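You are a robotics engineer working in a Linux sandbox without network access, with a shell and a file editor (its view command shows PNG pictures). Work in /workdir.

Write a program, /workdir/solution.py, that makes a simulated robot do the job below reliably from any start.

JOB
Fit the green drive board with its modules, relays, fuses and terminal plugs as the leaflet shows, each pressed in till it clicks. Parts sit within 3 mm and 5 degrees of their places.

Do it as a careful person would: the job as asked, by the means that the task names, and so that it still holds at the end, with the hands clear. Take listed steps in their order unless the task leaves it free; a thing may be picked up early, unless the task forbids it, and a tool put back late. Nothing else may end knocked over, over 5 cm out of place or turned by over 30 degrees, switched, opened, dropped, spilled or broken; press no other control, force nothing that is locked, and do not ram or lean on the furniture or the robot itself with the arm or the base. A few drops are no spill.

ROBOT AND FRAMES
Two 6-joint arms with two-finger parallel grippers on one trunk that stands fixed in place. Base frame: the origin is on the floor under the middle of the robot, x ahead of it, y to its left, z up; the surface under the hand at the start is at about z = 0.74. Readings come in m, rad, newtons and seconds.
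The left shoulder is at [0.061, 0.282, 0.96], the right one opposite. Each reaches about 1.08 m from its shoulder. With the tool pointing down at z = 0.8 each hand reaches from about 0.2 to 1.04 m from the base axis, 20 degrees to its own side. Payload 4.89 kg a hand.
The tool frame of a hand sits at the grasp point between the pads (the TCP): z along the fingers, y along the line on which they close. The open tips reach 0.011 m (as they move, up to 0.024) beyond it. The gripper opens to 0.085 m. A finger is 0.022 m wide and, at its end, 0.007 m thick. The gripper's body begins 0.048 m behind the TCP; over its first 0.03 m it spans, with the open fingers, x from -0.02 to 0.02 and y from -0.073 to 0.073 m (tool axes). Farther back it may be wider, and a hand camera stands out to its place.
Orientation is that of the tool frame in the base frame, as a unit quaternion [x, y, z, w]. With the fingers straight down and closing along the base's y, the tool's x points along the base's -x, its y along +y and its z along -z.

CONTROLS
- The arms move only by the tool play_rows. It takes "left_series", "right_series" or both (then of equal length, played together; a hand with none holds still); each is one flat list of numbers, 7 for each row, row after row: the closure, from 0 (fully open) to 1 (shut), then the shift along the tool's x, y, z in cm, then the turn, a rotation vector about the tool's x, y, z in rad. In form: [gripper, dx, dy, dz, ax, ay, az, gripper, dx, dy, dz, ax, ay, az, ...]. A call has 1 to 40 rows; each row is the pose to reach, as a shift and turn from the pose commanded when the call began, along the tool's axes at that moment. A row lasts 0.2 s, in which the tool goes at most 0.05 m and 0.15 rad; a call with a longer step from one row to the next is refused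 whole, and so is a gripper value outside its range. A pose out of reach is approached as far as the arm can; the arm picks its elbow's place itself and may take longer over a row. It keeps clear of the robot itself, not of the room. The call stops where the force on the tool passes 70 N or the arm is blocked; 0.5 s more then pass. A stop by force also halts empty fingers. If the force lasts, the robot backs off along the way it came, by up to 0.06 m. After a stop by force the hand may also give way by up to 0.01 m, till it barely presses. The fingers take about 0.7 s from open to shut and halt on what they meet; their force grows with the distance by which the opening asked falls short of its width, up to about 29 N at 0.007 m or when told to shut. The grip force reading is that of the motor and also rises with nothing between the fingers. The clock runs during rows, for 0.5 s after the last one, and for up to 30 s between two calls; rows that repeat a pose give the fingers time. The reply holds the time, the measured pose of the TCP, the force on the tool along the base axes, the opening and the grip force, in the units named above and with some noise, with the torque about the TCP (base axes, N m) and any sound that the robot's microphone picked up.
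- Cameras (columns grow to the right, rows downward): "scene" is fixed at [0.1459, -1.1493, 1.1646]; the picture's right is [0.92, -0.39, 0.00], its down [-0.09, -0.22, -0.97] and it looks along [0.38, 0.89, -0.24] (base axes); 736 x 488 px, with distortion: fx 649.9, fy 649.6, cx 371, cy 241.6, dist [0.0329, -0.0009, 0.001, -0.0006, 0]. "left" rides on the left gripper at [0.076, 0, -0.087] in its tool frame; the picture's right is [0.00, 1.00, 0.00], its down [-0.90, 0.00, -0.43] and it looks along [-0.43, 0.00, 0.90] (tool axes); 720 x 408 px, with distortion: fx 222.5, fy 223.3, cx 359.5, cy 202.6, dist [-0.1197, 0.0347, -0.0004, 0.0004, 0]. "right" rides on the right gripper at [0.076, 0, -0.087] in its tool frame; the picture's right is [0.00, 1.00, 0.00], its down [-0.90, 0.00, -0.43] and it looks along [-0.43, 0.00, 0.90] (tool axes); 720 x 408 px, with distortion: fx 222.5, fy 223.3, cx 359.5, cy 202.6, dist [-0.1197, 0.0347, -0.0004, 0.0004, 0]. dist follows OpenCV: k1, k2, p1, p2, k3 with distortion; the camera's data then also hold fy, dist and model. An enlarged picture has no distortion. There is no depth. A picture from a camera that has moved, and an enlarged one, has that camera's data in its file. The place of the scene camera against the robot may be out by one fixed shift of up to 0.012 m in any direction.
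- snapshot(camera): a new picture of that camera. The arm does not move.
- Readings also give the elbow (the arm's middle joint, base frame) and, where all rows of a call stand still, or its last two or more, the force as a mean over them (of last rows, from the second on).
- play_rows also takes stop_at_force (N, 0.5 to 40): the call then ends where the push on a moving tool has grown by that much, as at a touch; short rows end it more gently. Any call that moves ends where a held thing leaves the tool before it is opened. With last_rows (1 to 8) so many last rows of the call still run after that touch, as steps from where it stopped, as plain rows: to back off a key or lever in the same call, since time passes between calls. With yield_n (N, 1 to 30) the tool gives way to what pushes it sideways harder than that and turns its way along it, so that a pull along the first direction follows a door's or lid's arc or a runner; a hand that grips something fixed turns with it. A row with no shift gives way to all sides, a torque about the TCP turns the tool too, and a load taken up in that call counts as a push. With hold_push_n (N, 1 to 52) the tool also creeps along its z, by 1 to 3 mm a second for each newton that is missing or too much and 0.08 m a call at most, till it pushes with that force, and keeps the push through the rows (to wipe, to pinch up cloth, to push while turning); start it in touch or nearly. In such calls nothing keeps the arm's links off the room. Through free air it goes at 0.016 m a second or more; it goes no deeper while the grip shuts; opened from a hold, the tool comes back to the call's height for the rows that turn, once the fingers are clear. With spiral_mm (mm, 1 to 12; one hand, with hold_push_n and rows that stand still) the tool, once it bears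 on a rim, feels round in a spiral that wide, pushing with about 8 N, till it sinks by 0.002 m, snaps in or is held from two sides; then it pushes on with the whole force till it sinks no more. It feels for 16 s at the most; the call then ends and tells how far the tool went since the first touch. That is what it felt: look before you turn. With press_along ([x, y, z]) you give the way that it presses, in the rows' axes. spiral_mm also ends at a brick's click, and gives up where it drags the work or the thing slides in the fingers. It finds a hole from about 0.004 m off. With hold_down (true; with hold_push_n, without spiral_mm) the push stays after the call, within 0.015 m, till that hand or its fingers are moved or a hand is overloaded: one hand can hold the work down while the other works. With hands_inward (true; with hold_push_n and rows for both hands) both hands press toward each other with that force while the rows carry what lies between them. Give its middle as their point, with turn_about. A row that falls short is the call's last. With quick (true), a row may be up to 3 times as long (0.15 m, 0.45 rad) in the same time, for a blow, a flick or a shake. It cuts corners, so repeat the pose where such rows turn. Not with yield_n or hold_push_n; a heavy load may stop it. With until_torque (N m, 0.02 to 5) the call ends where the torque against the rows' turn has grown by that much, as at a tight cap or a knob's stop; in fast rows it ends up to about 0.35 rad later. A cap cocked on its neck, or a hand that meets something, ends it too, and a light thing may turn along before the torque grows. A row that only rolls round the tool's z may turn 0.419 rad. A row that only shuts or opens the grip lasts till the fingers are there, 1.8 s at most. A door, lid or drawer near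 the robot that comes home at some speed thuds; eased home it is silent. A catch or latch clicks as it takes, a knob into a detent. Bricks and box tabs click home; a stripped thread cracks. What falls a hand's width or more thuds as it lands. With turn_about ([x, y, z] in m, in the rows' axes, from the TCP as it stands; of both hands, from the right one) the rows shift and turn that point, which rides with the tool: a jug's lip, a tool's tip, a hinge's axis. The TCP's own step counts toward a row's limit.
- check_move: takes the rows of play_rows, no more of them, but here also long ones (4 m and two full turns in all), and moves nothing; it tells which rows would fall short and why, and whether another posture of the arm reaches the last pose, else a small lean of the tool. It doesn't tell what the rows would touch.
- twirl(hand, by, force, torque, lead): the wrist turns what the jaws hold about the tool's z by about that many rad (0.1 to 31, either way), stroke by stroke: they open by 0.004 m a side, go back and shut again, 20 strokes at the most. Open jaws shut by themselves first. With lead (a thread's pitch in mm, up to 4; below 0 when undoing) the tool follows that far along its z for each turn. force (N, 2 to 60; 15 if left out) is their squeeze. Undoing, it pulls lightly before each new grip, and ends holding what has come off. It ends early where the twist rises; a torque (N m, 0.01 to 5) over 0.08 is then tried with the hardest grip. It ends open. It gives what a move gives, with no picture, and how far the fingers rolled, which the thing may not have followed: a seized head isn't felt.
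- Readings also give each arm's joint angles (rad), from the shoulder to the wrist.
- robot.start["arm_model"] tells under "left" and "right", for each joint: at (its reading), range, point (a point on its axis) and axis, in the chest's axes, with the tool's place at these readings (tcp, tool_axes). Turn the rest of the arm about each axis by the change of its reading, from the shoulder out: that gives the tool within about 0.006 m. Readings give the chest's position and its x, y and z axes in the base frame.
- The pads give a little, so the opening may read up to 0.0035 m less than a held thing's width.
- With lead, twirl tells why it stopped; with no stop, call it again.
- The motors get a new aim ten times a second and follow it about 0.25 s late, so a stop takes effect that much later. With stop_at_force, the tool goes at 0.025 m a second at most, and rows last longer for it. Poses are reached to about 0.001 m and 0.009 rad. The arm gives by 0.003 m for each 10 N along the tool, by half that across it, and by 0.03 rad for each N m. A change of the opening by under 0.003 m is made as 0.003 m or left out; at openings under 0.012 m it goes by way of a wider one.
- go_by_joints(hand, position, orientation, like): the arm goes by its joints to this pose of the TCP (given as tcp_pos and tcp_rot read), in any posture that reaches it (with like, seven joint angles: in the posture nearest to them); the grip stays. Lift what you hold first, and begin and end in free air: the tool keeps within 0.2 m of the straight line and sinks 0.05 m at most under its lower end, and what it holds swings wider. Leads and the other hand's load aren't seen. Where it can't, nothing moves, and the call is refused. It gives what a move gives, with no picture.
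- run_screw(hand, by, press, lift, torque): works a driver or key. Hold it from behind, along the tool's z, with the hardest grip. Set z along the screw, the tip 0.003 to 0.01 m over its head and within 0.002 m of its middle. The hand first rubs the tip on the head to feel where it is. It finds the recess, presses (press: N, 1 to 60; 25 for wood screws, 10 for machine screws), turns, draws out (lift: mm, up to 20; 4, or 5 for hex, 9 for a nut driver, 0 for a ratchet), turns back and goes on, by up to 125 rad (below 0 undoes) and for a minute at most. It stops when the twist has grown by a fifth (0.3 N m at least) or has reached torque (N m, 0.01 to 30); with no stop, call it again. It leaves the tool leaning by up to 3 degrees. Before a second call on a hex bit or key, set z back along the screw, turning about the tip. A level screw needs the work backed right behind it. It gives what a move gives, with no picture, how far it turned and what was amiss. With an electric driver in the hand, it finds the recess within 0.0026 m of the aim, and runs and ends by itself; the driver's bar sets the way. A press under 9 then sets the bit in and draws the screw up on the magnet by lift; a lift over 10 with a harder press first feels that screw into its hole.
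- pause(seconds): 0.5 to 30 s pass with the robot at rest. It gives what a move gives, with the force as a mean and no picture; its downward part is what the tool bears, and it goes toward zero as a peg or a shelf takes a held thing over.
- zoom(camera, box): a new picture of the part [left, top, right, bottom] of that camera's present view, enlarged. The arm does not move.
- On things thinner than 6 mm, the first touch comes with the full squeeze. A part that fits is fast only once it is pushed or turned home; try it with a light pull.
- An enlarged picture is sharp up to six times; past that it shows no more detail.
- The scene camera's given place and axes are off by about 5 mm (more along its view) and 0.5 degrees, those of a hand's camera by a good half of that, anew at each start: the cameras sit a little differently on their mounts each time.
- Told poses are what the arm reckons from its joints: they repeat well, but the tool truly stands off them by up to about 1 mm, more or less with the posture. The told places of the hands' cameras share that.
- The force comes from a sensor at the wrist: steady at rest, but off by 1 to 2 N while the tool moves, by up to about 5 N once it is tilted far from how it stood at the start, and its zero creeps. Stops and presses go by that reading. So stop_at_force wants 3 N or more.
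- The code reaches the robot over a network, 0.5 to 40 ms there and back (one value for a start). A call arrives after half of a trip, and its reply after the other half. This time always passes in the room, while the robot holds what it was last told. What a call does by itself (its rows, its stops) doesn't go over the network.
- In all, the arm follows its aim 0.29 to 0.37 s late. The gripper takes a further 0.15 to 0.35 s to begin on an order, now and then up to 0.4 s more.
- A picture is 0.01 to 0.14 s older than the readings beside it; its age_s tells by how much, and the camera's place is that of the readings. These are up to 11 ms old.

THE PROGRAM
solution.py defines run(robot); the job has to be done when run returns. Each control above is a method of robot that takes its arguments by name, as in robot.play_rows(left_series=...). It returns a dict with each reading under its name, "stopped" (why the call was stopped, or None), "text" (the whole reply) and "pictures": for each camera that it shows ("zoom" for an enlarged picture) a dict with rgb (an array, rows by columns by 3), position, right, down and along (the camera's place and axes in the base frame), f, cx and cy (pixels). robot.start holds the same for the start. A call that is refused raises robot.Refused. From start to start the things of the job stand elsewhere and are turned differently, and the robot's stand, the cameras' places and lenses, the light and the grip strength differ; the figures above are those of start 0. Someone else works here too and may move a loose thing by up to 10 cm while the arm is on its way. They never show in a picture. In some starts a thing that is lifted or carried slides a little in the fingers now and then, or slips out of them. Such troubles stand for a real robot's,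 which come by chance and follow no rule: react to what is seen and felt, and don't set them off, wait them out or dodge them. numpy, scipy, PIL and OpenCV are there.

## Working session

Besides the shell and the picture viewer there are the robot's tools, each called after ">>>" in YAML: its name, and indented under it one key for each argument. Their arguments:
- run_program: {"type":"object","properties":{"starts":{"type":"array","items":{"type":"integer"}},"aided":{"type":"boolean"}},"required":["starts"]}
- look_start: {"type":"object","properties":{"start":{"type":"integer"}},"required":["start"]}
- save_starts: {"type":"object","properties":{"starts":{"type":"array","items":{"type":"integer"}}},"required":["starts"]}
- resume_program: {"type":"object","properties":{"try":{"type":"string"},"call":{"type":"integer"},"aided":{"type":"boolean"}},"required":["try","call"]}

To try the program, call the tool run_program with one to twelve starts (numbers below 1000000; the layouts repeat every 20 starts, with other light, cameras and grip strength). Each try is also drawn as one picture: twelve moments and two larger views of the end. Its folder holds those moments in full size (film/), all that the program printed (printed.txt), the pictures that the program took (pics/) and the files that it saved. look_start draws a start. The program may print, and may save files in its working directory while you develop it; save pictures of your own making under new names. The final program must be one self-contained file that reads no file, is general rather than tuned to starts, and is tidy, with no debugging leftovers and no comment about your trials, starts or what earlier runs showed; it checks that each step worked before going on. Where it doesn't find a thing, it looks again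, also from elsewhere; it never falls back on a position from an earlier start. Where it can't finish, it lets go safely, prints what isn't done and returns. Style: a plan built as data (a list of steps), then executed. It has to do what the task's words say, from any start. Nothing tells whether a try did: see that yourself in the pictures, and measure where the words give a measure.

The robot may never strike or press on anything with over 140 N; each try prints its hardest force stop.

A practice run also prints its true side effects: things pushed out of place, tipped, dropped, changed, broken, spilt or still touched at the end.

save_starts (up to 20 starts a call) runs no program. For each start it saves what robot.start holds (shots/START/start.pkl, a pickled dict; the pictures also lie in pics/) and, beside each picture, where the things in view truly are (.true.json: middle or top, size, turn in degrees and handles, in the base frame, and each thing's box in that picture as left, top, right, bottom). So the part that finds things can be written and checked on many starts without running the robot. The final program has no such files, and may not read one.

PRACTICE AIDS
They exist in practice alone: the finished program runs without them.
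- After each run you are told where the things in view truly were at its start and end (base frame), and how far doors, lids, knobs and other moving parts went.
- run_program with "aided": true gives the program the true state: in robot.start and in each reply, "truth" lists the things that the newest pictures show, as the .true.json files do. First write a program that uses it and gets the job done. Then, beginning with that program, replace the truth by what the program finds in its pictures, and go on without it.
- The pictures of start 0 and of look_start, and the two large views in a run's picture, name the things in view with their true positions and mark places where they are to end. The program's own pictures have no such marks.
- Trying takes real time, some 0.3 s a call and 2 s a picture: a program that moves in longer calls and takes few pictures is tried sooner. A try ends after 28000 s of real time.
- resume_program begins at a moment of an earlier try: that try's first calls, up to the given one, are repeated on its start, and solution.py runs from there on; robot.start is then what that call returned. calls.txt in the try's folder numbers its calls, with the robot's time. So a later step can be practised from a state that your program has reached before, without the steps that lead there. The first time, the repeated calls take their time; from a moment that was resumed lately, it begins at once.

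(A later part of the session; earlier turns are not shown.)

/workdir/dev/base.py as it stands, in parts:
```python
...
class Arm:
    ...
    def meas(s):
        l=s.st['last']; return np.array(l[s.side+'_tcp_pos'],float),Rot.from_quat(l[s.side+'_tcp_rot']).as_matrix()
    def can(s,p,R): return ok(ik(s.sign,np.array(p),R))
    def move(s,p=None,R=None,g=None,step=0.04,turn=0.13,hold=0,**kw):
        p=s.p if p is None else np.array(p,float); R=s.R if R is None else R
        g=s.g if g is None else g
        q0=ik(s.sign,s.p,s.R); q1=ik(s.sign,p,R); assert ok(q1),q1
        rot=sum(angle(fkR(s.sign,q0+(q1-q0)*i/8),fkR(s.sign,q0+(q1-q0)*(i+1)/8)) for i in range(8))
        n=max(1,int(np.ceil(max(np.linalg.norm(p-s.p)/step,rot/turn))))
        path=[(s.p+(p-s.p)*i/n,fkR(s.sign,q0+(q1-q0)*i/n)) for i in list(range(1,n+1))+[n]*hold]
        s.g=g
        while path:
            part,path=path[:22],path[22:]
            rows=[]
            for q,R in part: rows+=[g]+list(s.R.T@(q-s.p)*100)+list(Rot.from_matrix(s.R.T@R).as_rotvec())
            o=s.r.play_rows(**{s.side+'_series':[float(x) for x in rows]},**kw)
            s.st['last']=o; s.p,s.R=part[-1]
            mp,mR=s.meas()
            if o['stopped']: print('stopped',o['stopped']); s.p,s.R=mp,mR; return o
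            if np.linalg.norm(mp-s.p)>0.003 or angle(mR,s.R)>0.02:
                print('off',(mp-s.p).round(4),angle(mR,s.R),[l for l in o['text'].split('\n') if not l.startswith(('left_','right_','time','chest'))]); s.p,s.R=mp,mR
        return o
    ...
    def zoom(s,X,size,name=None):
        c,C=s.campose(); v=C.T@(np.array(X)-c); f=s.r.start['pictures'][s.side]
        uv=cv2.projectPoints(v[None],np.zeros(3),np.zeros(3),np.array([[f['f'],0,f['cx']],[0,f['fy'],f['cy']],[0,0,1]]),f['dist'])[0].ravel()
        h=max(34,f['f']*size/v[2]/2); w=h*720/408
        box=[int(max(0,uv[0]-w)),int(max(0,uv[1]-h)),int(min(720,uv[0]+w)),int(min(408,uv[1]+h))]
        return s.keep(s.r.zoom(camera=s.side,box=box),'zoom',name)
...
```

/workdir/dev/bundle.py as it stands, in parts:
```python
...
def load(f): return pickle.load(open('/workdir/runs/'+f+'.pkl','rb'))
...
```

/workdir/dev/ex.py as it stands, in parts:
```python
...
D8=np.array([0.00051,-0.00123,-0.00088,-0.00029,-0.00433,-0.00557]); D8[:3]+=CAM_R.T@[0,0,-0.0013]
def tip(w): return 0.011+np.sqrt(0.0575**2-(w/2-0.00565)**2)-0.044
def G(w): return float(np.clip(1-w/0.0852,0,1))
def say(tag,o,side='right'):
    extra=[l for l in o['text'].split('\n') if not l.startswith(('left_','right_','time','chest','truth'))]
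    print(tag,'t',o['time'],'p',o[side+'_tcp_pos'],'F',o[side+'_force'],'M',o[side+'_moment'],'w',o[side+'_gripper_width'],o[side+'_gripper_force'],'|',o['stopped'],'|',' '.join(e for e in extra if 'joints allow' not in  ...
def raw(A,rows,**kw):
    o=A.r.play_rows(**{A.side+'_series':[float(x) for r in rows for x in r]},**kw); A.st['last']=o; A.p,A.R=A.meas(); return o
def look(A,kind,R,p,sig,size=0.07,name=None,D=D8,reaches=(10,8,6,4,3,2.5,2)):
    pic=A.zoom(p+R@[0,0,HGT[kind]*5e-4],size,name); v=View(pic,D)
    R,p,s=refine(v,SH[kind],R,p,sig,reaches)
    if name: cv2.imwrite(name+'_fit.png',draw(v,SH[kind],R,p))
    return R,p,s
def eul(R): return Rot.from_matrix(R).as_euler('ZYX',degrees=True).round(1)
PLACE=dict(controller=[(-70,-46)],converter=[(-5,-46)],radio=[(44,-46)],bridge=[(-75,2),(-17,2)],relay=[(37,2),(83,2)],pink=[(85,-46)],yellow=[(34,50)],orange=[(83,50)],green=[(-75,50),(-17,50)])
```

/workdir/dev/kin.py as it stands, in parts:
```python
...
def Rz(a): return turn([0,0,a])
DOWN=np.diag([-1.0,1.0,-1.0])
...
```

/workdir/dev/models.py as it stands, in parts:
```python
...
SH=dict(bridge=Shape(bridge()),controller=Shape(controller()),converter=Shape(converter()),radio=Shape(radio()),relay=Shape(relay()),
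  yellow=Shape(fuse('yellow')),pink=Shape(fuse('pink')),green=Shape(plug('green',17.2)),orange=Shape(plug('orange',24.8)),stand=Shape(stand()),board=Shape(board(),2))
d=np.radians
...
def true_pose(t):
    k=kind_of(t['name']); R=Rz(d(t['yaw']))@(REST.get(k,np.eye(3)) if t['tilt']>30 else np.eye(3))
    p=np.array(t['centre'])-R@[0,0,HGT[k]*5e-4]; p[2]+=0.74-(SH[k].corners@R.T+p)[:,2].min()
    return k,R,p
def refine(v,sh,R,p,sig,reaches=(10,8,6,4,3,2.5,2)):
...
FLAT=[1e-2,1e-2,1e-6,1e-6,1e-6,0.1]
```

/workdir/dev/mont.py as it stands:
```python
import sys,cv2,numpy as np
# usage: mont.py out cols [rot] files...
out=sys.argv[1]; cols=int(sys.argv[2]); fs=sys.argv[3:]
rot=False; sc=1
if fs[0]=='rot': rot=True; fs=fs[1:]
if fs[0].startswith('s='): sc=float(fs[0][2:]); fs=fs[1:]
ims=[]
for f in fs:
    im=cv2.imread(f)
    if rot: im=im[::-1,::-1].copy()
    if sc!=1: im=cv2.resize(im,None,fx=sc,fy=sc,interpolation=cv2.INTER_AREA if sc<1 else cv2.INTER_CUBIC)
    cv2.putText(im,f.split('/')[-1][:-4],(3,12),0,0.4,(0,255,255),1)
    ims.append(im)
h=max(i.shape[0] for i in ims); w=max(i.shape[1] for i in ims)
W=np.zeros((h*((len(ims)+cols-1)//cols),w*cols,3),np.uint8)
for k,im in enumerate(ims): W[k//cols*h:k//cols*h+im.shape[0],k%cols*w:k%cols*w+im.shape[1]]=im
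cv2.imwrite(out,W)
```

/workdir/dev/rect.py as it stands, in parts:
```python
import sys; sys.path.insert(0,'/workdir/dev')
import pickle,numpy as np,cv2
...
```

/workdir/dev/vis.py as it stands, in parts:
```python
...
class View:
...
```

>>> resume_program:
  try: "007_start8"
  call: 61
  aided: true

```text
start 8: the program ran to its end; ended at 138 s after 33 calls; force stops 0; side effects: none; picture: runs/008_start8/film.png
truly, at the start (base frame, m): drive board middle [0.66, -0.005, 0.754], turned -98.0 degrees; bridge module middle [0.424, 0.278, 0.753], turned -54.0 degrees; bridge module middle [0.509, -0.19, 0.753], turned -39.0 degrees; controller module middle [0.617, 0.226, 0.749], turned -90.0 degrees; converter module middle [0.588, -0.292, 0.75], turned -14.0 degrees; radio module middle [0.516, 0.076, 0.749], turned 48.0 degrees; grey relay middle [0.55, 0.164, 0.753], turned -86.0 degrees; grey relay middle [0.418, 0.055, 0.753], turned -78.0 degrees; yellow fuse middle [0.432, -0.035, 0.744], turned 141.0 degrees; pink fuse middle [0.496, -0.054, 0.744], turned -20.0 degrees; green terminal plug middle [0.649, 0.168, 0.747], turned 15.0 degrees; green terminal plug middle [0.443, -0.173, 0.747], turned 70.0 degrees; orange terminal plug middle [0.47, 0.176, 0.747], turned 21.0 degrees; fuse stand middle [0.66, -0.215, 0.747], turned -90.0 degrees; black post sleeve middle [0.65, 0.365, 0.759], turned -90.0 degrees; brass thumb nut middle [0.565, 0.36, 0.747], turned -90.0 degrees
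truly, at the end (base frame, m): drive board middle [0.66, -0.005, 0.754], turned -98.0 degrees; bridge module middle [0.424, 0.278, 0.753], turned -54.0 degrees; bridge module middle [0.664, 0.011, 0.772], turned -98.0 degrees; controller module middle [0.617, 0.226, 0.749], turned -90.0 degrees; converter module middle [0.615, 0.006, 0.769], turned -98.0 degrees; radio module middle [0.516, 0.076, 0.749], turned 48.0 degrees; grey relay middle [0.55, 0.164, 0.753], turned -86.0 degrees; grey relay middle [0.418, 0.055, 0.753], turned -78.0 degrees; yellow fuse middle [0.432, -0.035, 0.744], turned 141.0 degrees; pink fuse middle [0.496, -0.054, 0.744], turned -20.0 degrees; green terminal plug middle [0.649, 0.168, 0.747], turned 15.0 degrees; green terminal plug middle [0.443, -0.173, 0.747], turned 70.0 degrees; orange terminal plug middle [0.47, 0.176, 0.747], turned 21.0 degrees; fuse stand middle [0.66, -0.215, 0.747], turned -90.0 degrees; black banana plug middle [0.528, -0.566, 0.747], turned -90.0 degrees; lab supply middle [0.665, -0.622, 0.785], turned -90.0 degrees
g as the tool got
tilt 70 t 113.0 p [0.4697, -0.3301, 0.7616] F [-3.0, -0.2, 1.8] M [0.04, -0.45, 0.0] w 0.0276 0.1 | stopped in row 17 (right hand): the force on the tool changed by as much as was asked; the commanded pose now lies on the row's line, as far along as the tool got | stopped in row 17 (right hand): the force on the tool changed by as much as was asked; the commanded pose now lies on the row's line, as far along as the tool got
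   height 0.021600000000000064 sharp corner 0.018507646583147463
stopped stopped in row 14 (right hand): the force on the tool changed by as much as was asked; the commanded pose now lies on the row's line, as far along as the tool got
tilt -35 t 122.5 p [0.5998, -0.3296, 0.7658] F [1.0, -1.3, 1.9] M [0.19, 0.26, 0.1] w 0.0276 0.0 | stopped in row 14 (right hand): the force on the tool changed by as much as was asked; the commanded pose now lies on the row's line, as far along as the tool got | stopped in row 14 (right hand): the force on the tool changed by as much as was asked; the commanded pose now lies on the row's line, as far along as the tool got
   height 0.025800000000000045 sharp corner 0.025879281985078398
stopped stopped in row 15 (right hand): the force on the tool changed by as much as was asked; the commanded pose now lies on the row's line, as far along as the tool got
tilt -45 t 129.6 p [0.6002, -0.3298, 0.7646] F [0.6, -1.2, 2.2] M [0.16, 0.32, 0.11] w 0.0276 0.0 | stopped in row 15 (right hand): the force on the tool changed by as much as was asked; the commanded pose now lies on the row's line, as far along as the tool got | stopped in row 15 (right hand): the force on the tool changed by as much as was asked; the commanded pose now lies on the row's line, as far along as the tool got
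   height 0.024599999999999955 sharp corner 0.02467129988763627
stopped stopped in row 16 (right hand): the force on the tool changed by as much as was asked; the commanded pose now lies on the row's line, as far along as the tool got
tilt -55 t 136.9 p [0.5995, -0.3296, 0.7629] F [-0.6, -2.3, 2.6] M [0.24, 0.38, 0.25] w 0.0276 0.1 | stopped in row 16 (right hand): the force on the tool changed by as much as was asked; the commanded pose now lies on the row's line, as far along as the tool got | stopped in row 16 (right hand): the force on the tool changed by as much as was asked; the commanded pose now lies on the row's line, as far along as the tool got
   height 0.02290000000000003 sharp corner 0.02271369282738844
```

```bash
cd /workdir/runs/008_start8; grep -v '^stopped' printed.txt | cut -c1-130; cat calls.txt | tail -12; ls film
```

```text
tilt 0 t 83.2 p [0.6006, -0.3303, 0.7639] F [-0.4, 0.1, 2.0] M [0.0, -0.05, 0.02] w 0.0276 0.1 | stopped in row 16 (right hand): t
   height 0.023900000000000032 sharp corner 0.023890486902469033
tilt 30 t 90.9 p [0.47, -0.3299, 0.7662] F [-0.8, 0.4, 1.6] M [-0.03, -0.28, 0.05] w 0.0276 0.0 | stopped in row 14 (right hand): 
   height 0.0262 sharp corner 0.026189768566317585
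tilt 50 t 98.2 p [0.4698, -0.3304, 0.7639] F [-2.1, 0.4, 1.1] M [-0.04, -0.31, 0.06] w 0.0276 0.1 | stopped in row 16 (right hand)
   height 0.023900000000000032 sharp corner 0.0237829978445944
tilt 60 t 105.7 p [0.47, -0.3299, 0.7615] F [-2.8, -0.4, 1.8] M [0.04, -0.38, -0.03] w 0.0276 0.1 | stopped in row 17 (right hand)
   height 0.021499999999999964 sharp corner 0.021471522892863346
tilt 70 t 113.0 p [0.4697, -0.3301, 0.7616] F [-3.0, -0.2, 1.8] M [0.04, -0.45, 0.0] w 0.0276 0.1 | stopped in row 17 (right hand)
   height 0.021600000000000064 sharp corner 0.018507646583147463
tilt -35 t 122.5 p [0.5998, -0.3296, 0.7658] F [1.0, -1.3, 1.9] M [0.19, 0.26, 0.1] w 0.0276 0.0 | stopped in row 14 (right hand):
   height 0.025800000000000045 sharp corner 0.025879281985078398
tilt -45 t 129.6 p [0.6002, -0.3298, 0.7646] F [0.6, -1.2, 2.2] M [0.16, 0.32, 0.11] w 0.0276 0.0 | stopped in row 15 (right hand)
   height 0.024599999999999955 sharp corner 0.02467129988763627
tilt -55 t 136.9 p [0.5995, -0.3296, 0.7629] F [-0.6, -2.3, 2.6] M [0.24, 0.38, 0.25] w 0.0276 0.1 | stopped in row 16 (right hand
   height 0.02290000000000003 sharp corner 0.02271369282738844
83 117.7 s play_rows
84 119.1 s play_rows
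85 122.5 s play_rows
86 123.5 s play_rows
87 124.5 s play_rows
88 126.0 s play_rows
89 129.6 s play_rows
90 130.8 s play_rows
91 131.8 s play_rows
92 133.2 s play_rows
93 136.9 s play_rows
94 138.0 s play_rows
00_0s.png
01_12s.png
02_24s.png
03_35s.png
04_48s.png
05_59s.png
06_71s.png
07_83s.png
08_98s.png
09_113s.png
10_126s.png
11_138s.png
```

View /workdir/runs/008_start8/film.png

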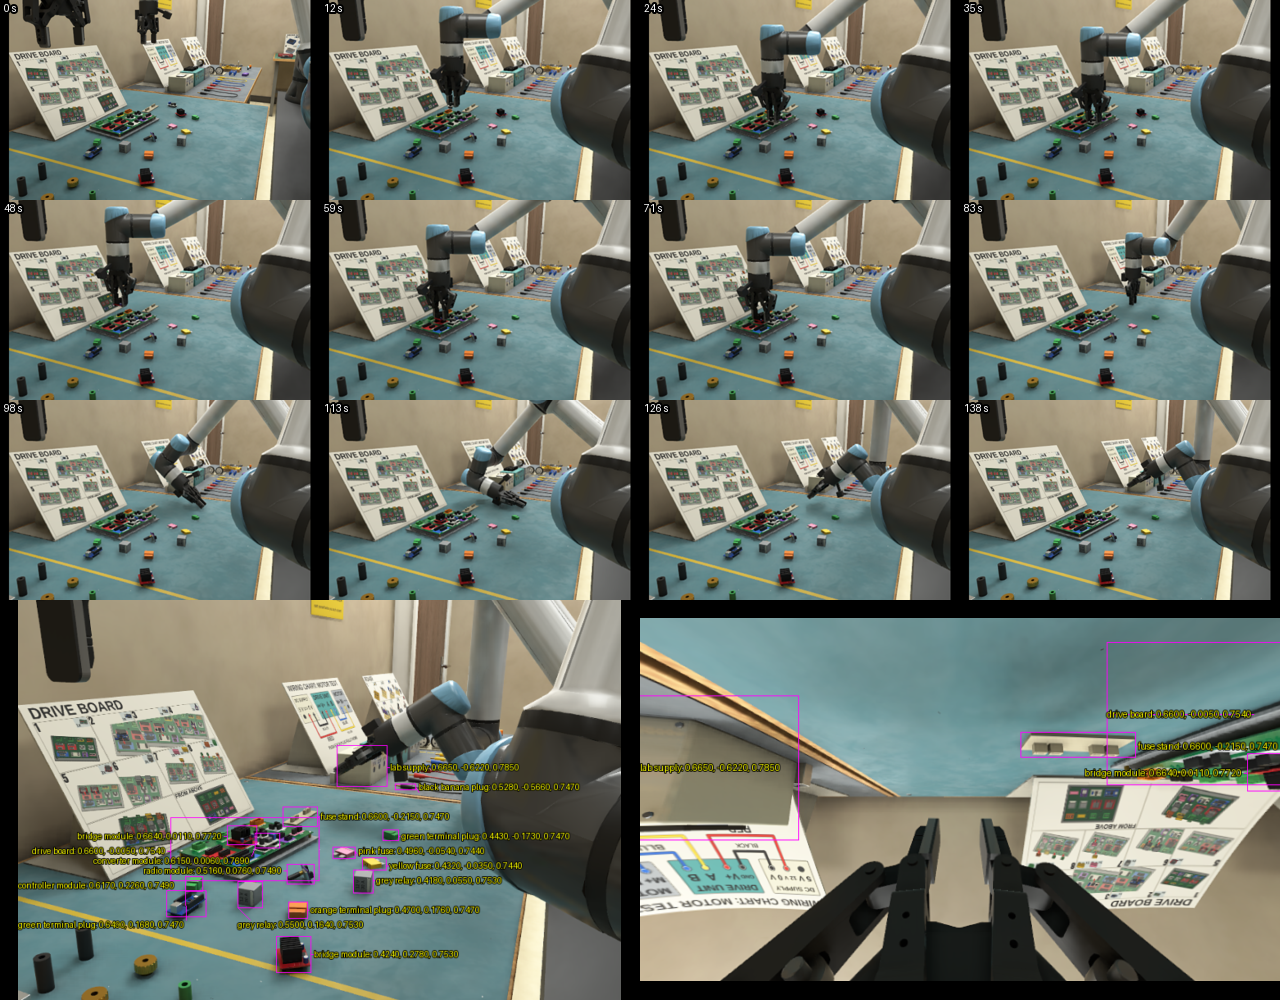

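```bash
cd /workdir; cat >> dev/ex.py <<'E'
def grasp(close,u,alpha,T,w,camup=True):
    """close: closing axis, u: axis that is up when lying, alpha: lean from u toward part z, T tip centre (u,v)"""
    v=np.array([0,0,1.]); u=np.array(u,float); back=np.cos(alpha)*u+np.sin(alpha)*v
    z=-back; x=(np.sin(alpha)*u-np.cos(alpha)*v)*(1 if camup else -1); y=np.cross(z,x)
    return np.c_[x,y,z],(T[0]*u+T[1]*v)*1e-3+back*tip(w)
def pick(A,kind,R,p,Rg,pg,w,name):
    A.move(A.p*[1,1,0]+[0,0,0.87]); P=p+R@pg; Q=R@Rg
    A.move(P*[1,1,0]+[0,0,0.87],Q,g=G(w+0.02))
    A.move(P-Q[:,2]*0.04,hold=1)
    R,p,s=look(A,kind,R,p,FLAT,name=name+'_hover'); print(name,p.round(4),eul(R),s)
    P=p+R@pg; Q=R@Rg
    say('down',A.move(P,Q,step=0.01,hold=1)); say('shut',A.move(g=1)); say('lift',A.move(A.p+[0,0,0.05],hold=1))
    return inhand(A,kind,Rg,pg,name)
def inhand(A,kind,Rg,pg,name):
    tp,tR=A.meas(); R2,p2,s=look(A,kind,tR@Rg.T,tp-tR@Rg.T@pg,[1e-3]*3+[0.03]*3,name=name+'_hand',reaches=(6,5,4,3,2.5,2))
    print('in hand',(R2.T@(tp-p2)-pg).round(5)*1e3,Rot.from_matrix(R2.T@tR@Rg.T).as_rotvec().round(3),round(s,2))
    return R2.T@tR,R2.T@(tp-p2)
def put(A,kind,R,p,Rg,pg,w,name,above=0.004,force=3):
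    P=p+R@pg; Q=R@Rg
    A.move(A.p*[1,1,0]+[0,0,0.87]); A.move(P*[1,1,0]+[0,0,0.87],Q); A.move(P+[0,0,above],hold=2)
    say('touch',A.move(P-[0,0,0.003],step=0.0015,stop_at_force=force)); print('   dz',A.meas()[0][2]-P[2])
    A.zoom(p+R@[0,0,0.015],0.07,name+'_down')
    say('open',A.move(g=G(w+0.012))); A.move(A.p-Q[:,2]*0.04,step=0.01,hold=2)
    R,p,s=look(A,kind,R,p,[2e-3,2e-3,1e-3,.03,.03,.05],name=name+'_put'); print('put',p.round(4),eul(R),s)
    return R,p
def insert(A,kind,place,BR,Bp,Rg,pg,w,name,err=(0,0,0),force=35):
    off=np.r_[PLACE[kind][place],Z]*1e-3
    A.move(A.p*[1,1,0]+[0,0,0.87]); A.move((Bp+BR@(off+pg))*[1,1,0]+[0,0,0.87],BR@Rg)
    A.move(Bp+BR@(off+pg)+[0,0,0.025],hold=2)
    v=View(A.zoom(Bp+BR@off,0.16,name+'_board'),D8); BR,Bp,s=refine(v,SH['board'],BR,Bp,FLAT,(6,4,3,2)); print('board',Bp.round(4),eul(BR),s)
    P=Bp+BR@(off+pg+np.array(err)*1e-3)
    A.move(P+[0,0,0.012],BR@Rg,hold=2)
    say('touch',A.move(P,step=0.002,stop_at_force=5)); print('   dz',A.meas()[0][2]-P[2])
    say('press',raw(A,[[1,0,0,0,0,0,0]]*10,hold_push_n=force)); print('   dz',A.meas()[0][2]-P[2])
    say('open',A.move(g=G(w+0.008))); say('up',A.move(A.p+[0,0,0.04],step=0.02,hold=2))
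    R,p,s=look(A,kind,BR,Bp+BR@off,[1e-3,1e-3,2e-3,.03,.03,.03],name=name+'_after'); print('seated',(BR.T@(p-Bp)-off).round(5)*1e3,eul(BR.T@R),s)
E
python3 - <<'E'
s=open('/workdir/dev/base.py').read()
s=s.replace("print('stopped',o['stopped']); ","")
open('/workdir/dev/base.py','w').write(s)
s=open('/workdir/dev/ex.py').read()
s=s.replace("o['stopped'],'|',' '.join(e for e in extra if 'joints allow' not in e)[:400]","' '.join(e for e in extra if 'joints allow' not in e).replace('the force on the tool changed by as much as was asked; the commanded pose now lies on the row\\'s line, as far along as the tool got','touch')[:400]")
open('/workdir/dev/ex.py','w').write(s)
E
cat > solution.py <<'E'
import sys; sys.path.insert(0,'/workdir/dev')
from ex import *
def run(robot):
    st={'last':robot.start}
    S=pickle.load(open('/workdir/shots/8/start.pkl','rb'))
    robot.start['pictures']['right']=S['pictures']['right']
    A=Arm(robot,'right',st)
    BR,Bp=Rz(d(-98)),np.array([0.66,-0.005,0.74])
    top=lambda z,w,yaw=0:(Rz(yaw)@DOWN,np.array([0,0,z*1e-3+tip(w)]))
    # plug
    k,R,p=true_pose(dict(name='green terminal plug',centre=[0.443,-0.173,0.747],yaw=70,tilt=90)); w=0.0172
    Rg,pg=grasp(0,[0,1,0],d(50),(2.6,10),w)
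    Rg,pg=pick(A,k,R,p,Rg,pg,w,'plug')
    R,p=put(A,k,Rz(d(90)),np.array([0.55,-0.3,0.74]),Rg,pg,w,'plug')
    Rg,pg=top(11,0.015,d(0)); 
    if not A.can(p+R@pg,R@Rg): print('no')
    Rg,pg=pick(A,k,R,p,Rg,pg,0.015,'plug2')
    insert(A,k,1,BR,Bp,Rg,pg,0.015,'plug2')
    # fuse
    k,R,p=true_pose(dict(name='pink fuse',centre=[0.496,-0.054,0.744],yaw=-20,tilt=88)); w=0.028
    Rg,pg=grasp(0,[0,1,0],d(50),(5.4,11),w)
    Rg,pg=pick(A,k,R,p,Rg,pg,w,'fuse')
    R,p=put(A,k,Rz(d(90)),np.array([0.66,-0.245,0.7445]),Rg,pg,w,'fuse',above=0.013,force=4)
    Rg,pg=top(14,0.0088,d(0)); 
    Rg,pg=pick(A,k,R,p,Rg,pg,0.0088,'fuse2')
    insert(A,k,0,BR,Bp,Rg,pg,0.0088,'fuse2')
    A.move(A.p+[0,0,0.06])
E
```

```text
(no output)
```

>>> resume_program:
  try: "007_start8"
  call: 61
  aided: true

```text
start 8: the program ran to its end; ended at 176 s after 71 calls; force stops 0; side effects: none; picture: runs/009_start8/film.png
truly, at the start (base frame, m): drive board middle [0.66, -0.005, 0.754], turned -98.0 degrees; bridge module middle [0.424, 0.278, 0.753], turned -54.0 degrees; bridge module middle [0.509, -0.19, 0.753], turned -39.0 degrees; controller module middle [0.617, 0.226, 0.749], turned -90.0 degrees; converter module middle [0.588, -0.292, 0.75], turned -14.0 degrees; radio module middle [0.516, 0.076, 0.749], turned 48.0 degrees; grey relay middle [0.55, 0.164, 0.753], turned -86.0 degrees; grey relay middle [0.418, 0.055, 0.753], turned -78.0 degrees; yellow fuse middle [0.432, -0.035, 0.744], turned 141.0 degrees; pink fuse middle [0.496, -0.054, 0.744], turned -20.0 degrees; green terminal plug middle [0.649, 0.168, 0.747], turned 15.0 degrees; green terminal plug middle [0.443, -0.173, 0.747], turned 70.0 degrees; orange terminal plug middle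 [0.47, 0.176, 0.747], turned 21.0 degrees; fuse stand middle [0.66, -0.215, 0.747], turned -90.0 degrees; black post sleeve middle [0.65, 0.365, 0.759], turned -90.0 degrees; brass thumb nut middle [0.565, 0.36, 0.747], turned -90.0 degrees
truly, at the end (base frame, m): drive board middle [0.66, -0.005, 0.754], turned -98.0 degrees; bridge module middle [0.424, 0.278, 0.753], turned -54.0 degrees; bridge module middle [0.664, 0.011, 0.773], turned -98.0 degrees; controller module middle [0.617, 0.226, 0.749], turned -90.0 degrees; converter module middle [0.615, 0.006, 0.769], turned -98.0 degrees; radio module middle [0.516, 0.076, 0.749], turned 48.0 degrees; grey relay middle [0.55, 0.164, 0.753], turned -86.0 degrees; grey relay middle [0.418, 0.055, 0.753], turned -78.0 degrees; yellow fuse middle [0.432, -0.035, 0.744], turned 141.0 degrees; pink fuse middle [0.611, -0.24, 0.744], turned 40.0 degrees; green terminal plug middle [0.649, 0.168, 0.747], turned 15.0 degrees; green terminal plug middle [0.695, 0.005, 0.769], turned -97.0 degrees; orange terminal plug middle [0.47, 0.176, 0.747], turned 21.0 degrees; fuse stand middle [0.661, -0.214, 0.747], turned -90.0 degrees; leaflet middle [0.874, -0.005, 0.873], turned -90.0 degrees; blue bearing bridge middle [0.495, 0.595, 0.755], turned -90.0 degrees
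.  -0.   0.] 0.22086520382238498
touch t 117.5 p [0.7124, 0.0057, 0.7949] F [0.0, 0.2, 2.0] M [-0.03, 0.04, 0.01] w 0.0 34.4 | stopped in row 7 (right hand): touch
   dz 0.0013272035428130158
press t 120.2 p [0.7125, 0.0059, 0.7943] F [-5.2, -3.3, 34.9] M [0.03, 0.4, 0.06] w 0.0 34.3 | 
   dz 0.0007272035428129708
open t 122.3 p [0.7143, 0.0057, 0.7955] F [2.6, -0.6, 1.5] M [0.03, -0.03, 0.0] w 0.0236 0.1 | 
off [-0.0011 -0.0003 -0.0175] 0.008947374799587654 ["right joints allow a turn about the tool's z of: [0.873, -5.061]"]
up t 123.9 p [0.7114, 0.0056, 0.8168] F [-0.1, -0.2, 0.4] M [0.03, -0.01, -0.01] w 0.0228 0.1 | 
seated [-0.2 -0.5 -0.5] [ 0.5 -0.1  0.6] 0.12676017372865656
fuse [ 0.5013 -0.0383  0.743 ] [-19.8   0.   88. ] 0.5077829620258575
down t 130.5 p [0.4915, -0.065, 0.7654] F [0.3, 0.0, 0.7] M [-0.06, 0.04, 0.06] w 0.048 0.1 | 
shut t 131.9 p [0.4915, -0.0651, 0.7654] F [0.0, 0.2, 0.8] M [-0.08, 0.02, 0.02] w 0.028 42.6 | 
lift t 133.2 p [0.4914, -0.0649, 0.8154] F [-0.4, 0.6, -0.3] M [-0.02, -0.06, -0.06] w 0.028 43.3 | 
in hand [ 1.53 -1.23  0.65] [ 0.045  0.017 -0.058] 0.33
touch t 143.0 p [0.6406, -0.2437, 0.7717] F [0.1, -1.0, 2.0] M [0.16, 0.28, 0.06] w 0.0 32.4 | 
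   dz -0.0027531591020307777
open t 144.7 p [0.6405, -0.2437, 0.7717] F [0.3, -0.8, 1.5] M [0.15, 0.24, 0.05] w 0.04 0.1 | 
put [ 0.6588 -0.2442  0.7441] [90.   0.1 -0.1] 0.0716097027604533
fuse2 [ 0.6582 -0.2446  0.7441] [94.1  0.1 -0.1] 0.05478598656366208
down t 154.2 p [0.6579, -0.2442, 0.7827] F [0.5, 0.0, 1.1] M [0.01, 0.06, 0.0] w 0.0288 0.0 | 
shut t 155.4 p [0.6579, -0.2442, 0.7827] F [0.5, -0.5, 0.9] M [0.07, 0.06, 0.01] w 0.0 35.1 | 
lift t 156.7 p [0.6579, -0.2442, 0.8327] F [0.7, -0.1, 0.6] M [0.03, 0.09, -0.01] w 0.0 34.8 | 
in hand [0.28 0.41 0.  ] [-0.013  0.004 -0.013] 0.04
board [ 0.6597 -0.0053  0.74  ] [-98.   0.   0.] 0.41529730969979956
touch t 168.9 p [0.6021, -0.0836, 0.7972] F [0.2, -0.1, 0.9] M [0.03, 0.02, 0.01] w 0.0 34.7 | 
   dz 0.00021173497132553898
press t 171.5 p [0.6024, -0.0836, 0.792] F [-8.7, -4.3, 33.8] M [-0.11, 0.17, 0.01] w 0.0 32.9 | 
   dz -0.0049882650286744434
open t 173.6 p [0.6031, -0.0835, 0.7918] F [-0.1, -0.5, 1.6] M [0.07, -0.03, 0.01] w 0.0168 0.0 | 
off [-0.0005 -0.0001 -0.0145] 0.004469744978063366 ["right joints allow a turn about the tool's z of: [0.873, -5.061]"]
up t 175.3 p [0.6019, -0.0837, 0.8175] F [0.1, -0.1, 0.2] M [0.02, 0.0, 0.0] w 0.0168 0.0 | 
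seated [-0.14 -1.12  0.01] [ 0.2  1.  -0.1] 0.17296636406692412
```

```bash
cd /workdir/runs/009_start8; head -22 printed.txt | cut -c1-200; python3 ../../dev/mont.py /tmp/a.png 3 s=0.66 plug_hover_fit.png plug_hand_fit.png plug_down.png plug_put_fit.png plug2_hover_fit.png plug2_hand_fit.png plug2_board.png plug2_after_fit.png fuse_hover_fit.png fuse_hand_fit.png fuse_down.png fuse_put_fit.png
```

```text
plug [ 0.4305 -0.1681  0.7467] [69.9  0.  90. ] 0.2566839302825307
down t 81.1 p [0.4576, -0.178, 0.7659] F [-1.6, 0.6, 1.4] M [-0.11, -0.37, 0.04] w 0.0368 0.1 | 
shut t 82.6 p [0.4576, -0.178, 0.7659] F [-1.4, 0.2, 1.0] M [-0.06, -0.33, 0.0] w 0.0172 42.5 | 
lift t 83.8 p [0.4575, -0.178, 0.8158] F [-1.7, 0.6, -0.5] M [-0.03, -0.21, 0.01] w 0.0172 42.7 | 
in hand [ 0.04 -0.88 -0.27] [-0.02  -0.001 -0.003] 0.39
touch t 91.6 p [0.5322, -0.3008, 0.7679] F [0.9, -1.5, 2.2] M [0.21, 0.32, 0.12] w 0.0172 42.6 | stopped in row 5 (right hand): touch
   dz -0.0005375585137246119
open t 92.8 p [0.5322, -0.3008, 0.7679] F [0.2, -1.0, 1.9] M [0.16, 0.27, 0.07] w 0.0288 0.1 | 
put [ 0.5511 -0.3008  0.7393] [92.   0.2  0.4] 0.3400754755424726
plug2 [ 0.5508 -0.3008  0.7393] [90.8  0.2  0.4] 0.5151849640445766
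down t 102.4 p [0.5518, -0.3005, 0.7742] F [-0.2, 0.0, 1.2] M [0.0, -0.04, 0.01] w 0.0348 0.0 | 
shut t 103.8 p [0.5517, -0.3005, 0.7742] F [-0.4, 0.2, 1.4] M [-0.03, -0.06, 0.0] w 0.0148 42.7 | 
lift t 105.0 p [0.5513, -0.3004, 0.8244] F [0.0, -0.5, 0.1] M [0.07, -0.01, -0.01] w 0.0148 42.8 | 
in hand [-0.73  0.47 -0.4 ] [-0.023 -0.021 -0.005] 0.42
board [ 0.6601 -0.0052  0.74  ] [-98.  -0.   0.] 0.22086520382238498
touch t 117.5 p [0.7124, 0.0057, 0.7949] F [0.0, 0.2, 2.0] M [-0.03, 0.04, 0.01] w 0.0 34.4 | stopped in row 7 (right hand): touch
   dz 0.0013272035428130158
press t 120.2 p [0.7125, 0.0059, 0.7943] F [-5.2, -3.3, 34.9] M [0.03, 0.4, 0.06] w 0.0 34.3 | 
   dz 0.0007272035428129708
open t 122.3 p [0.7143, 0.0057, 0.7955] F [2.6, -0.6, 1.5] M [0.03, -0.03, 0.0] w 0.0236 0.1 | 
off [-0.0011 -0.0003 -0.0175] 0.008947374799587654 ["right joints allow a turn about the tool's z of: [0.873, -5.061]"]
up t 123.9 p [0.7114, 0.0056, 0.8168] F [-0.1, -0.2, 0.4] M [0.03, -0.01, -0.01] w 0.0228 0.1 | 
```

View /tmp/a.png

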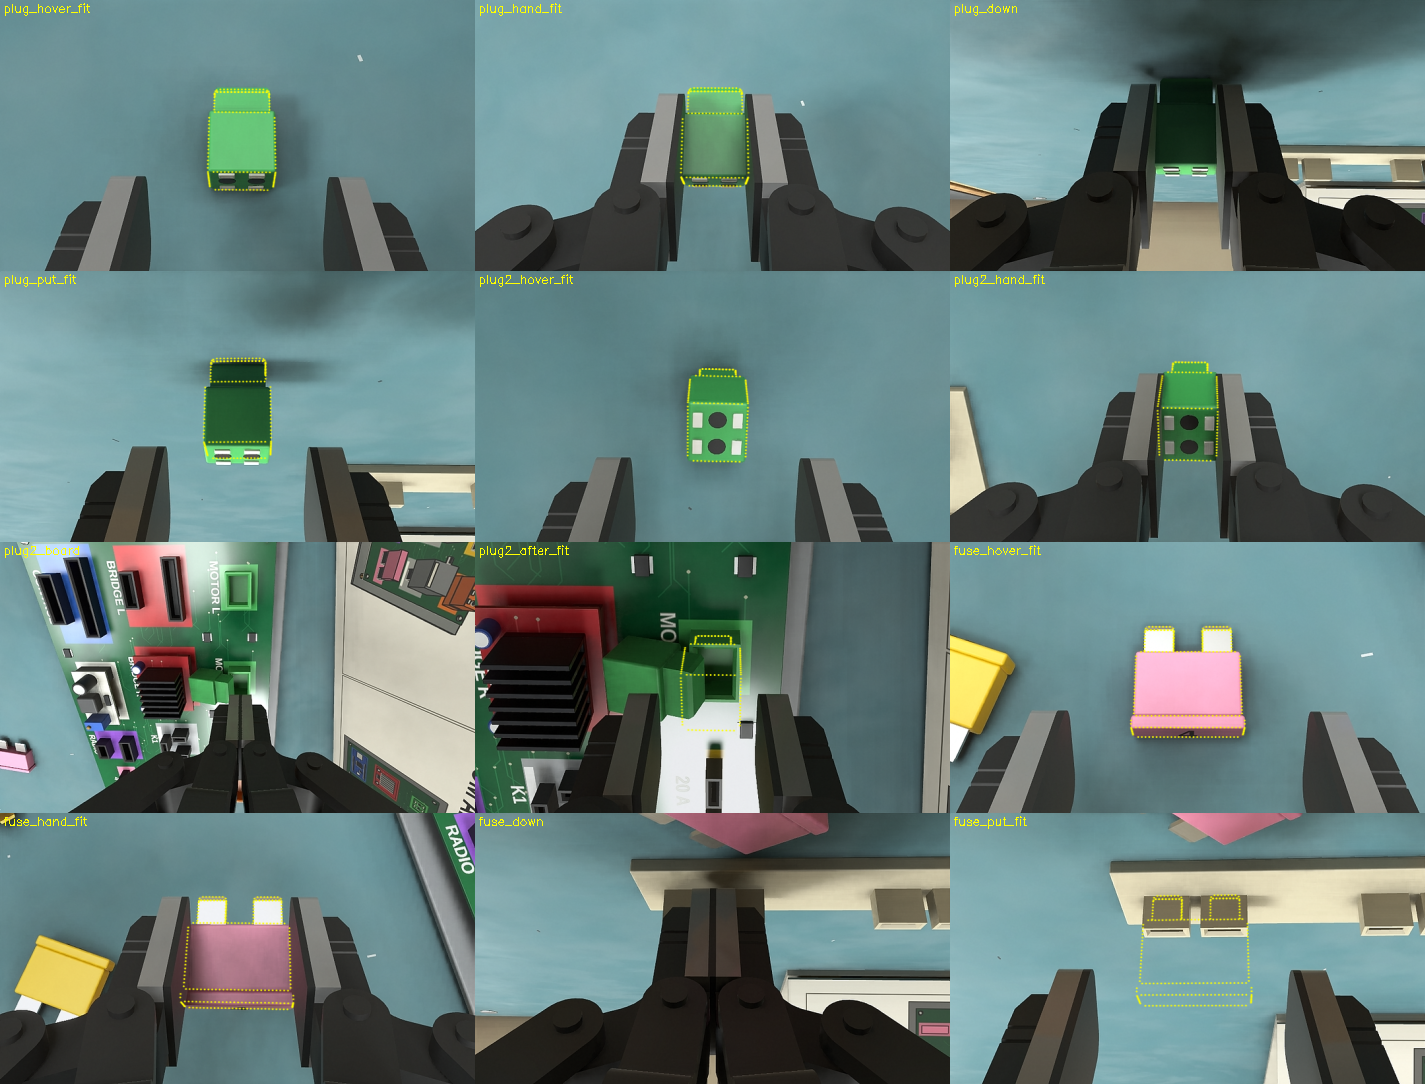

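```bash
cd /workdir; python3 - <<'E'
s=open('/workdir/dev/base.py').read()
s=s.replace("            if o['stopped']: s.p","            ex=[l for l in o['text'].split('\\n') if not l.startswith(('left_','right_','time','chest')) and 'joints allow' not in l and 'as much as was asked' not in l]\n            if ex: print('NOTE t',o['time'],len(part),'rows',mp,o[s.side+'_gripper_width'],ex)\n            if o['stopped']: s.p")
open('/workdir/dev/base.py','w').write(s)
E
cat runs/009_start8/calls.txt | sed -n 62,100p | tr '\n' ';'
```

```text
62 74.5 s play_rows;63 77.8 s play_rows;64 79.2 s play_rows;65 79.2 s zoom;66 81.1 s play_rows;67 82.6 s play_rows;68 83.8 s play_rows;69 83.8 s zoom;70 84.9 s play_rows;71 88.1 s play_rows;72 89.8 s play_rows;73 91.6 s play_rows;74 91.6 s zoom;75 92.8 s play_rows;76 94.7 s play_rows;77 94.7 s zoom;78 95.8 s play_rows;79 99.2 s play_rows;80 100.5 s play_rows;81 100.5 s zoom;82 102.4 s play_rows;83 103.8 s play_rows;84 105.0 s play_rows;85 105.0 s zoom;86 106.1 s play_rows;87 111.2 s play_rows;88 112.6 s play_rows;89 114.0 s play_rows;90 114.0 s zoom;91 115.3 s play_rows;92 117.5 s play_rows;93 120.2 s play_rows;94 122.3 s play_rows;95 123.9 s play_rows;96 123.9 s zoom;97 125.0 s play_rows;98 127.2 s play_rows;99 128.6 s play_rows;100 128.6 s zoom;
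```

>>> resume_program:
  try: "007_start8"
  call: 61
  aided: true

```text
start 8: the program ran to its end; ended at 176 s after 71 calls; force stops 0; side effects: none; picture: runs/010_start8/film.png
truly, at the start (base frame, m): drive board middle [0.66, -0.005, 0.754], turned -98.0 degrees; bridge module middle [0.424, 0.278, 0.753], turned -54.0 degrees; bridge module middle [0.509, -0.19, 0.753], turned -39.0 degrees; controller module middle [0.617, 0.226, 0.749], turned -90.0 degrees; converter module middle [0.588, -0.292, 0.75], turned -14.0 degrees; radio module middle [0.516, 0.076, 0.749], turned 48.0 degrees; grey relay middle [0.55, 0.164, 0.753], turned -86.0 degrees; grey relay middle [0.418, 0.055, 0.753], turned -78.0 degrees; yellow fuse middle [0.432, -0.035, 0.744], turned 141.0 degrees; pink fuse middle [0.496, -0.054, 0.744], turned -20.0 degrees; green terminal plug middle [0.649, 0.168, 0.747], turned 15.0 degrees; green terminal plug middle [0.443, -0.173, 0.747], turned 70.0 degrees; orange terminal plug middle [0.47, 0.176, 0.747], turned 21.0 degrees; fuse stand middle [0.66, -0.215, 0.747], turned -90.0 degrees; black post sleeve middle [0.65, 0.365, 0.759], turned -90.0 degrees; brass thumb nut middle [0.565, 0.36, 0.747], turned -90.0 degrees
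truly, at the end (base frame, m): drive board middle [0.66, -0.005, 0.754], turned -98.0 degrees; bridge module middle [0.424, 0.278, 0.753], turned -54.0 degrees; bridge module middle [0.664, 0.011, 0.773], turned -98.0 degrees; controller module middle [0.617, 0.226, 0.749], turned -90.0 degrees; converter module middle [0.615, 0.006, 0.769], turned -98.0 degrees; radio module middle [0.516, 0.076, 0.749], turned 48.0 degrees; grey relay middle [0.55, 0.164, 0.753], turned -86.0 degrees; grey relay middle [0.418, 0.055, 0.753], turned -78.0 degrees; yellow fuse middle [0.432, -0.035, 0.744], turned 141.0 degrees; pink fuse middle [0.673, -0.242, 0.75], turned 89.0 degrees; green terminal plug middle [0.649, 0.168, 0.747], turned 15.0 degrees; green terminal plug middle [0.712, 0.005, 0.771], turned -98.0 degrees; orange terminal plug middle [0.47, 0.176, 0.747], turned 21.0 degrees; fuse stand middle [0.66, -0.215, 0.747], turned -90.0 degrees; leaflet middle [0.874, -0.005, 0.873], turned -90.0 degrees; blue bearing bridge middle [0.495, 0.595, 0.755], turned -90.0 degrees
0.0052, 0.8004] F [-0.2, -0.2, 2.1] M [0.04, -0.08, 0.0] w 0.0148 43.1 | stopped in row 7 (right hand): touch
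   dz 0.006134672953058362
press t 120.0 p [0.7123, 0.0051, 0.7937] F [-8.1, -4.7, 36.4] M [0.0, 0.14, 0.01] w 0.0148 42.8 | heard: snap
   dz -0.0005653270469416771
open t 121.9 p [0.7122, 0.0051, 0.794] F [0.0, 0.0, 1.0] M [0.01, -0.01, 0.02] w 0.0228 0.1 | 
off [-0.0004 -0.0001 -0.018 ] 0.008940628704767768 ["right joints allow a turn about the tool's z of: [0.873, -5.061]"]
up t 123.5 p [0.7119, 0.005, 0.8157] F [-0.4, 0.3, 0.1] M [-0.02, -0.07, -0.01] w 0.0228 0.0 | 
seated [ 0.08 -0.26  0.07] [-0.   0.7 -0.2] 0.584069581925473
fuse [ 0.5014 -0.0385  0.743 ] [-19.8  -0.   88. ] 0.39970254369180747
down t 130.2 p [0.4915, -0.0647, 0.765] F [-0.1, 0.8, 0.8] M [-0.14, 0.02, -0.02] w 0.0476 0.1 | 
shut t 132.3 p [0.4916, -0.0647, 0.765] F [0.3, 0.6, 0.9] M [-0.14, 0.05, 0.02] w 0.028 42.5 | 
lift t 133.5 p [0.4914, -0.0644, 0.8154] F [-0.7, 0.5, -0.2] M [-0.02, -0.09, -0.08] w 0.028 42.6 | 
in hand [1.01 0.13 0.59] [ 0.023  0.016 -0.034] 0.31
touch t 142.5 p [0.6387, -0.2438, 0.7828] F [0.4, -1.4, 3.0] M [0.23, 0.23, 0.09] w 0.028 43.0 | stopped in row 8 (right hand): touch
   dz 0.008412892978944986
open t 143.8 p [0.6386, -0.2438, 0.7828] F [0.0, -1.3, 2.2] M [0.2, 0.29, 0.09] w 0.0396 0.1 | 
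put [ 0.6609 -0.2446  0.7452] [89.9  0.1  0.2] 0.09783583081808091
fuse2 [ 0.6613 -0.2447  0.7452] [91.   0.1  0.2] 0.14804330376526867
down t 153.5 p [0.661, -0.2443, 0.7832] F [0.1, -0.4, 1.1] M [0.07, 0.0, 0.01] w 0.0288 0.0 | 
shut t 154.7 p [0.661, -0.2443, 0.7832] F [0.1, -0.4, 1.3] M [0.07, 0.0, 0.0] w 0.0 34.6 | 
lift t 156.0 p [0.6608, -0.2442, 0.8334] F [0.3, -0.6, 0.4] M [0.11, 0.02, -0.01] w 0.0 34.3 | 
in hand [-0.37  0.03 -0.05] [-0.008 -0.007  0.01 ] 0.05
board [ 0.6598 -0.005   0.74  ] [-98.   0.   0.] 0.40138006406662724
touch t 168.1 p [0.6015, -0.0819, 0.7963] F [0.3, -0.6, 1.2] M [0.07, 0.03, 0.01] w 0.0 34.9 | 
   dz -0.0006395692417833221
press t 170.8 p [0.6017, -0.0821, 0.7919] F [-9.3, -4.6, 36.3] M [-0.03, 0.17, 0.02] w 0.0 32.8 | 
   dz -0.005039569241783282
open t 173.1 p [0.6023, -0.0818, 0.7921] F [0.1, -0.1, 0.8] M [0.02, 0.0, 0.0] w 0.0168 0.1 | 
off [-0.0005 -0.0001 -0.0144] 3.583851947779928e-16 ["right joints allow a turn about the tool's z of: [0.873, -5.061]"]
up t 174.7 p [0.6012, -0.0822, 0.8175] F [-0.2, -0.5, -0.1] M [0.07, -0.04, -0.02] w 0.0168 0.0 | 
seated [-0.06  1.16  0.16] [-0.2 -0.   0.1] 0.12209346091545067
```

```bash
cd /workdir/runs/010_start8; cut -c1-260 printed.txt
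```

```text
plug [ 0.4305 -0.1681  0.7467] [69.9  0.  90. ] 0.2572306057780041
down t 81.1 p [0.4576, -0.178, 0.7659] F [-1.6, 0.6, 1.4] M [-0.11, -0.37, 0.04] w 0.0368 0.1 | 
shut t 82.6 p [0.4576, -0.178, 0.7659] F [-1.4, 0.2, 1.0] M [-0.06, -0.33, 0.0] w 0.0172 42.5 | 
lift t 83.8 p [0.4575, -0.178, 0.8158] F [-1.7, 0.6, -0.5] M [-0.03, -0.21, 0.01] w 0.0172 42.7 | 
in hand [ 0.04 -0.88 -0.27] [-0.02  -0.001 -0.003] 0.39
touch t 91.7 p [0.5327, -0.3002, 0.7679] F [0.4, -1.5, 1.7] M [0.21, 0.24, 0.12] w 0.0172 42.7 | stopped in row 5 (right hand): touch
   dz -0.0005375585137246119
open t 92.9 p [0.5327, -0.3002, 0.7679] F [0.2, -1.6, 1.8] M [0.22, 0.26, 0.13] w 0.0288 0.0 | 
put [ 0.5508 -0.3004  0.7393] [91.8  0.1 -0.1] 0.3145661397673331
plug2 [ 0.5512 -0.2998  0.7393] [90.1  0.1 -0.1] 0.5046318844993263
down t 102.5 p [0.5508, -0.3002, 0.7751] F [-0.5, -0.1, 1.1] M [0.01, -0.07, 0.01] w 0.0348 0.1 | 
shut t 103.9 p [0.5508, -0.3002, 0.7751] F [-0.3, 0.0, 0.6] M [0.01, -0.05, 0.01] w 0.0148 42.8 | 
lift t 105.1 p [0.5508, -0.3002, 0.8246] F [0.2, -0.1, -0.2] M [0.03, 0.03, -0.02] w 0.0148 42.6 | 
in hand [-0.94  0.2   0.3 ] [-0.018 -0.028 -0.007] 0.48
board [ 0.66   -0.0051  0.74  ] [-98.   0.   0.] 0.2377716586393313
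touch t 117.4 p [0.7124, 0.0052, 0.8004] F [-0.2, -0.2, 2.1] M [0.04, -0.08, 0.0] w 0.0148 43.1 | stopped in row 7 (right hand): touch
   dz 0.006134672953058362
press t 120.0 p [0.7123, 0.0051, 0.7937] F [-8.1, -4.7, 36.4] M [0.0, 0.14, 0.01] w 0.0148 42.8 | heard: snap
   dz -0.0005653270469416771
open t 121.9 p [0.7122, 0.0051, 0.794] F [0.0, 0.0, 1.0] M [0.01, -0.01, 0.02] w 0.0228 0.1 | 
off [-0.0004 -0.0001 -0.018 ] 0.008940628704767768 ["right joints allow a turn about the tool's z of: [0.873, -5.061]"]
up t 123.5 p [0.7119, 0.005, 0.8157] F [-0.4, 0.3, 0.1] M [-0.02, -0.07, -0.01] w 0.0228 0.0 | 
seated [ 0.08 -0.26  0.07] [-0.   0.7 -0.2] 0.584069581925473
fuse [ 0.5014 -0.0385  0.743 ] [-19.8  -0.   88. ] 0.39970254369180747
down t 130.2 p [0.4915, -0.0647, 0.765] F [-0.1, 0.8, 0.8] M [-0.14, 0.02, -0.02] w 0.0476 0.1 | 
shut t 132.3 p [0.4916, -0.0647, 0.765] F [0.3, 0.6, 0.9] M [-0.14, 0.05, 0.02] w 0.028 42.5 | 
lift t 133.5 p [0.4914, -0.0644, 0.8154] F [-0.7, 0.5, -0.2] M [-0.02, -0.09, -0.08] w 0.028 42.6 | 
in hand [1.01 0.13 0.59] [ 0.023  0.016 -0.034] 0.31
touch t 142.5 p [0.6387, -0.2438, 0.7828] F [0.4, -1.4, 3.0] M [0.23, 0.23, 0.09] w 0.028 43.0 | stopped in row 8 (right hand): touch
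   dz 0.008412892978944986
open t 143.8 p [0.6386, -0.2438, 0.7828] F [0.0, -1.3, 2.2] M [0.2, 0.29, 0.09] w 0.0396 0.1 | 
put [ 0.6609 -0.2446  0.7452] [89.9  0.1  0.2] 0.09783583081808091
fuse2 [ 0.6613 -0.2447  0.7452] [91.   0.1  0.2] 0.14804330376526867
down t 153.5 p [0.661, -0.2443, 0.7832] F [0.1, -0.4, 1.1] M [0.07, 0.0, 0.01] w 0.0288 0.0 | 
shut t 154.7 p [0.661, -0.2443, 0.7832] F [0.1, -0.4, 1.3] M [0.07, 0.0, 0.0] w 0.0 34.6 | 
lift t 156.0 p [0.6608, -0.2442, 0.8334] F [0.3, -0.6, 0.4] M [0.11, 0.02, -0.01] w 0.0 34.3 | 
in hand [-0.37  0.03 -0.05] [-0.008 -0.007  0.01 ] 0.05
board [ 0.6598 -0.005   0.74  ] [-98.   0.   0.] 0.40138006406662724
touch t 168.1 p [0.6015, -0.0819, 0.7963] F [0.3, -0.6, 1.2] M [0.07, 0.03, 0.01] w 0.0 34.9 | 
   dz -0.0006395692417833221
press t 170.8 p [0.6017, -0.0821, 0.7919] F [-9.3, -4.6, 36.3] M [-0.03, 0.17, 0.02] w 0.0 32.8 | 
   dz -0.005039569241783282
open t 173.1 p [0.6023, -0.0818, 0.7921] F [0.1, -0.1, 0.8] M [0.02, 0.0, 0.0] w 0.0168 0.1 | 
off [-0.0005 -0.0001 -0.0144] 3.583851947779928e-16 ["right joints allow a turn about the tool's z of: [0.873, -5.061]"]
up t 174.7 p [0.6012, -0.0822, 0.8175] F [-0.2, -0.5, -0.1] M [0.07, -0.04, -0.02] w 0.0168 0.0 | 
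seated [-0.06  1.16  0.16] [-0.2 -0.   0.1] 0.12209346091545067
```

```bash
cd /workdir/runs; paste <(sed -n 84,112p 009_start8/calls.txt) <(sed -n 84,112p 010_start8/calls.txt);  python3 ../dev/mont.py /tmp/a.png 2 010_start8/fuse_hand_fit.png 010_start8/fuse_down.png 010_start8/plug2_hand_fit.png 010_start8/plug2_after_fit.png
```

```text
84 105.0 s play_rows	84 105.1 s play_rows
85 105.0 s zoom	85 105.1 s zoom
86 106.1 s play_rows	86 106.2 s play_rows
87 111.2 s play_rows	87 111.2 s play_rows
88 112.6 s play_rows	88 112.7 s play_rows
89 114.0 s play_rows	89 114.1 s play_rows
90 114.0 s zoom	90 114.1 s zoom
91 115.3 s play_rows	91 115.5 s play_rows
92 117.5 s play_rows	92 117.4 s play_rows
93 120.2 s play_rows	93 120.0 s play_rows
94 122.3 s play_rows	94 121.9 s play_rows
95 123.9 s play_rows	95 123.5 s play_rows
96 123.9 s zoom	96 123.6 s zoom
97 125.0 s play_rows	97 124.7 s play_rows
98 127.2 s play_rows	98 126.8 s play_rows
99 128.6 s play_rows	99 128.3 s play_rows
100 128.6 s zoom	100 128.3 s zoom
101 130.5 s play_rows	101 130.2 s play_rows
102 131.9 s play_rows	102 132.3 s play_rows
103 133.2 s play_rows	103 133.5 s play_rows
104 133.2 s zoom	104 133.5 s zoom
105 134.3 s play_rows	105 134.6 s play_rows
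106 138.5 s play_rows	106 138.8 s play_rows
107 140.2 s play_rows	107 140.5 s play_rows
108 143.0 s play_rows	108 142.5 s play_rows
109 143.0 s zoom	109 142.5 s zoom
110 144.7 s play_rows	110 143.8 s play_rows
111 146.5 s play_rows	111 145.8 s play_rows
112 146.5 s zoom	112 145.8 s zoom
```

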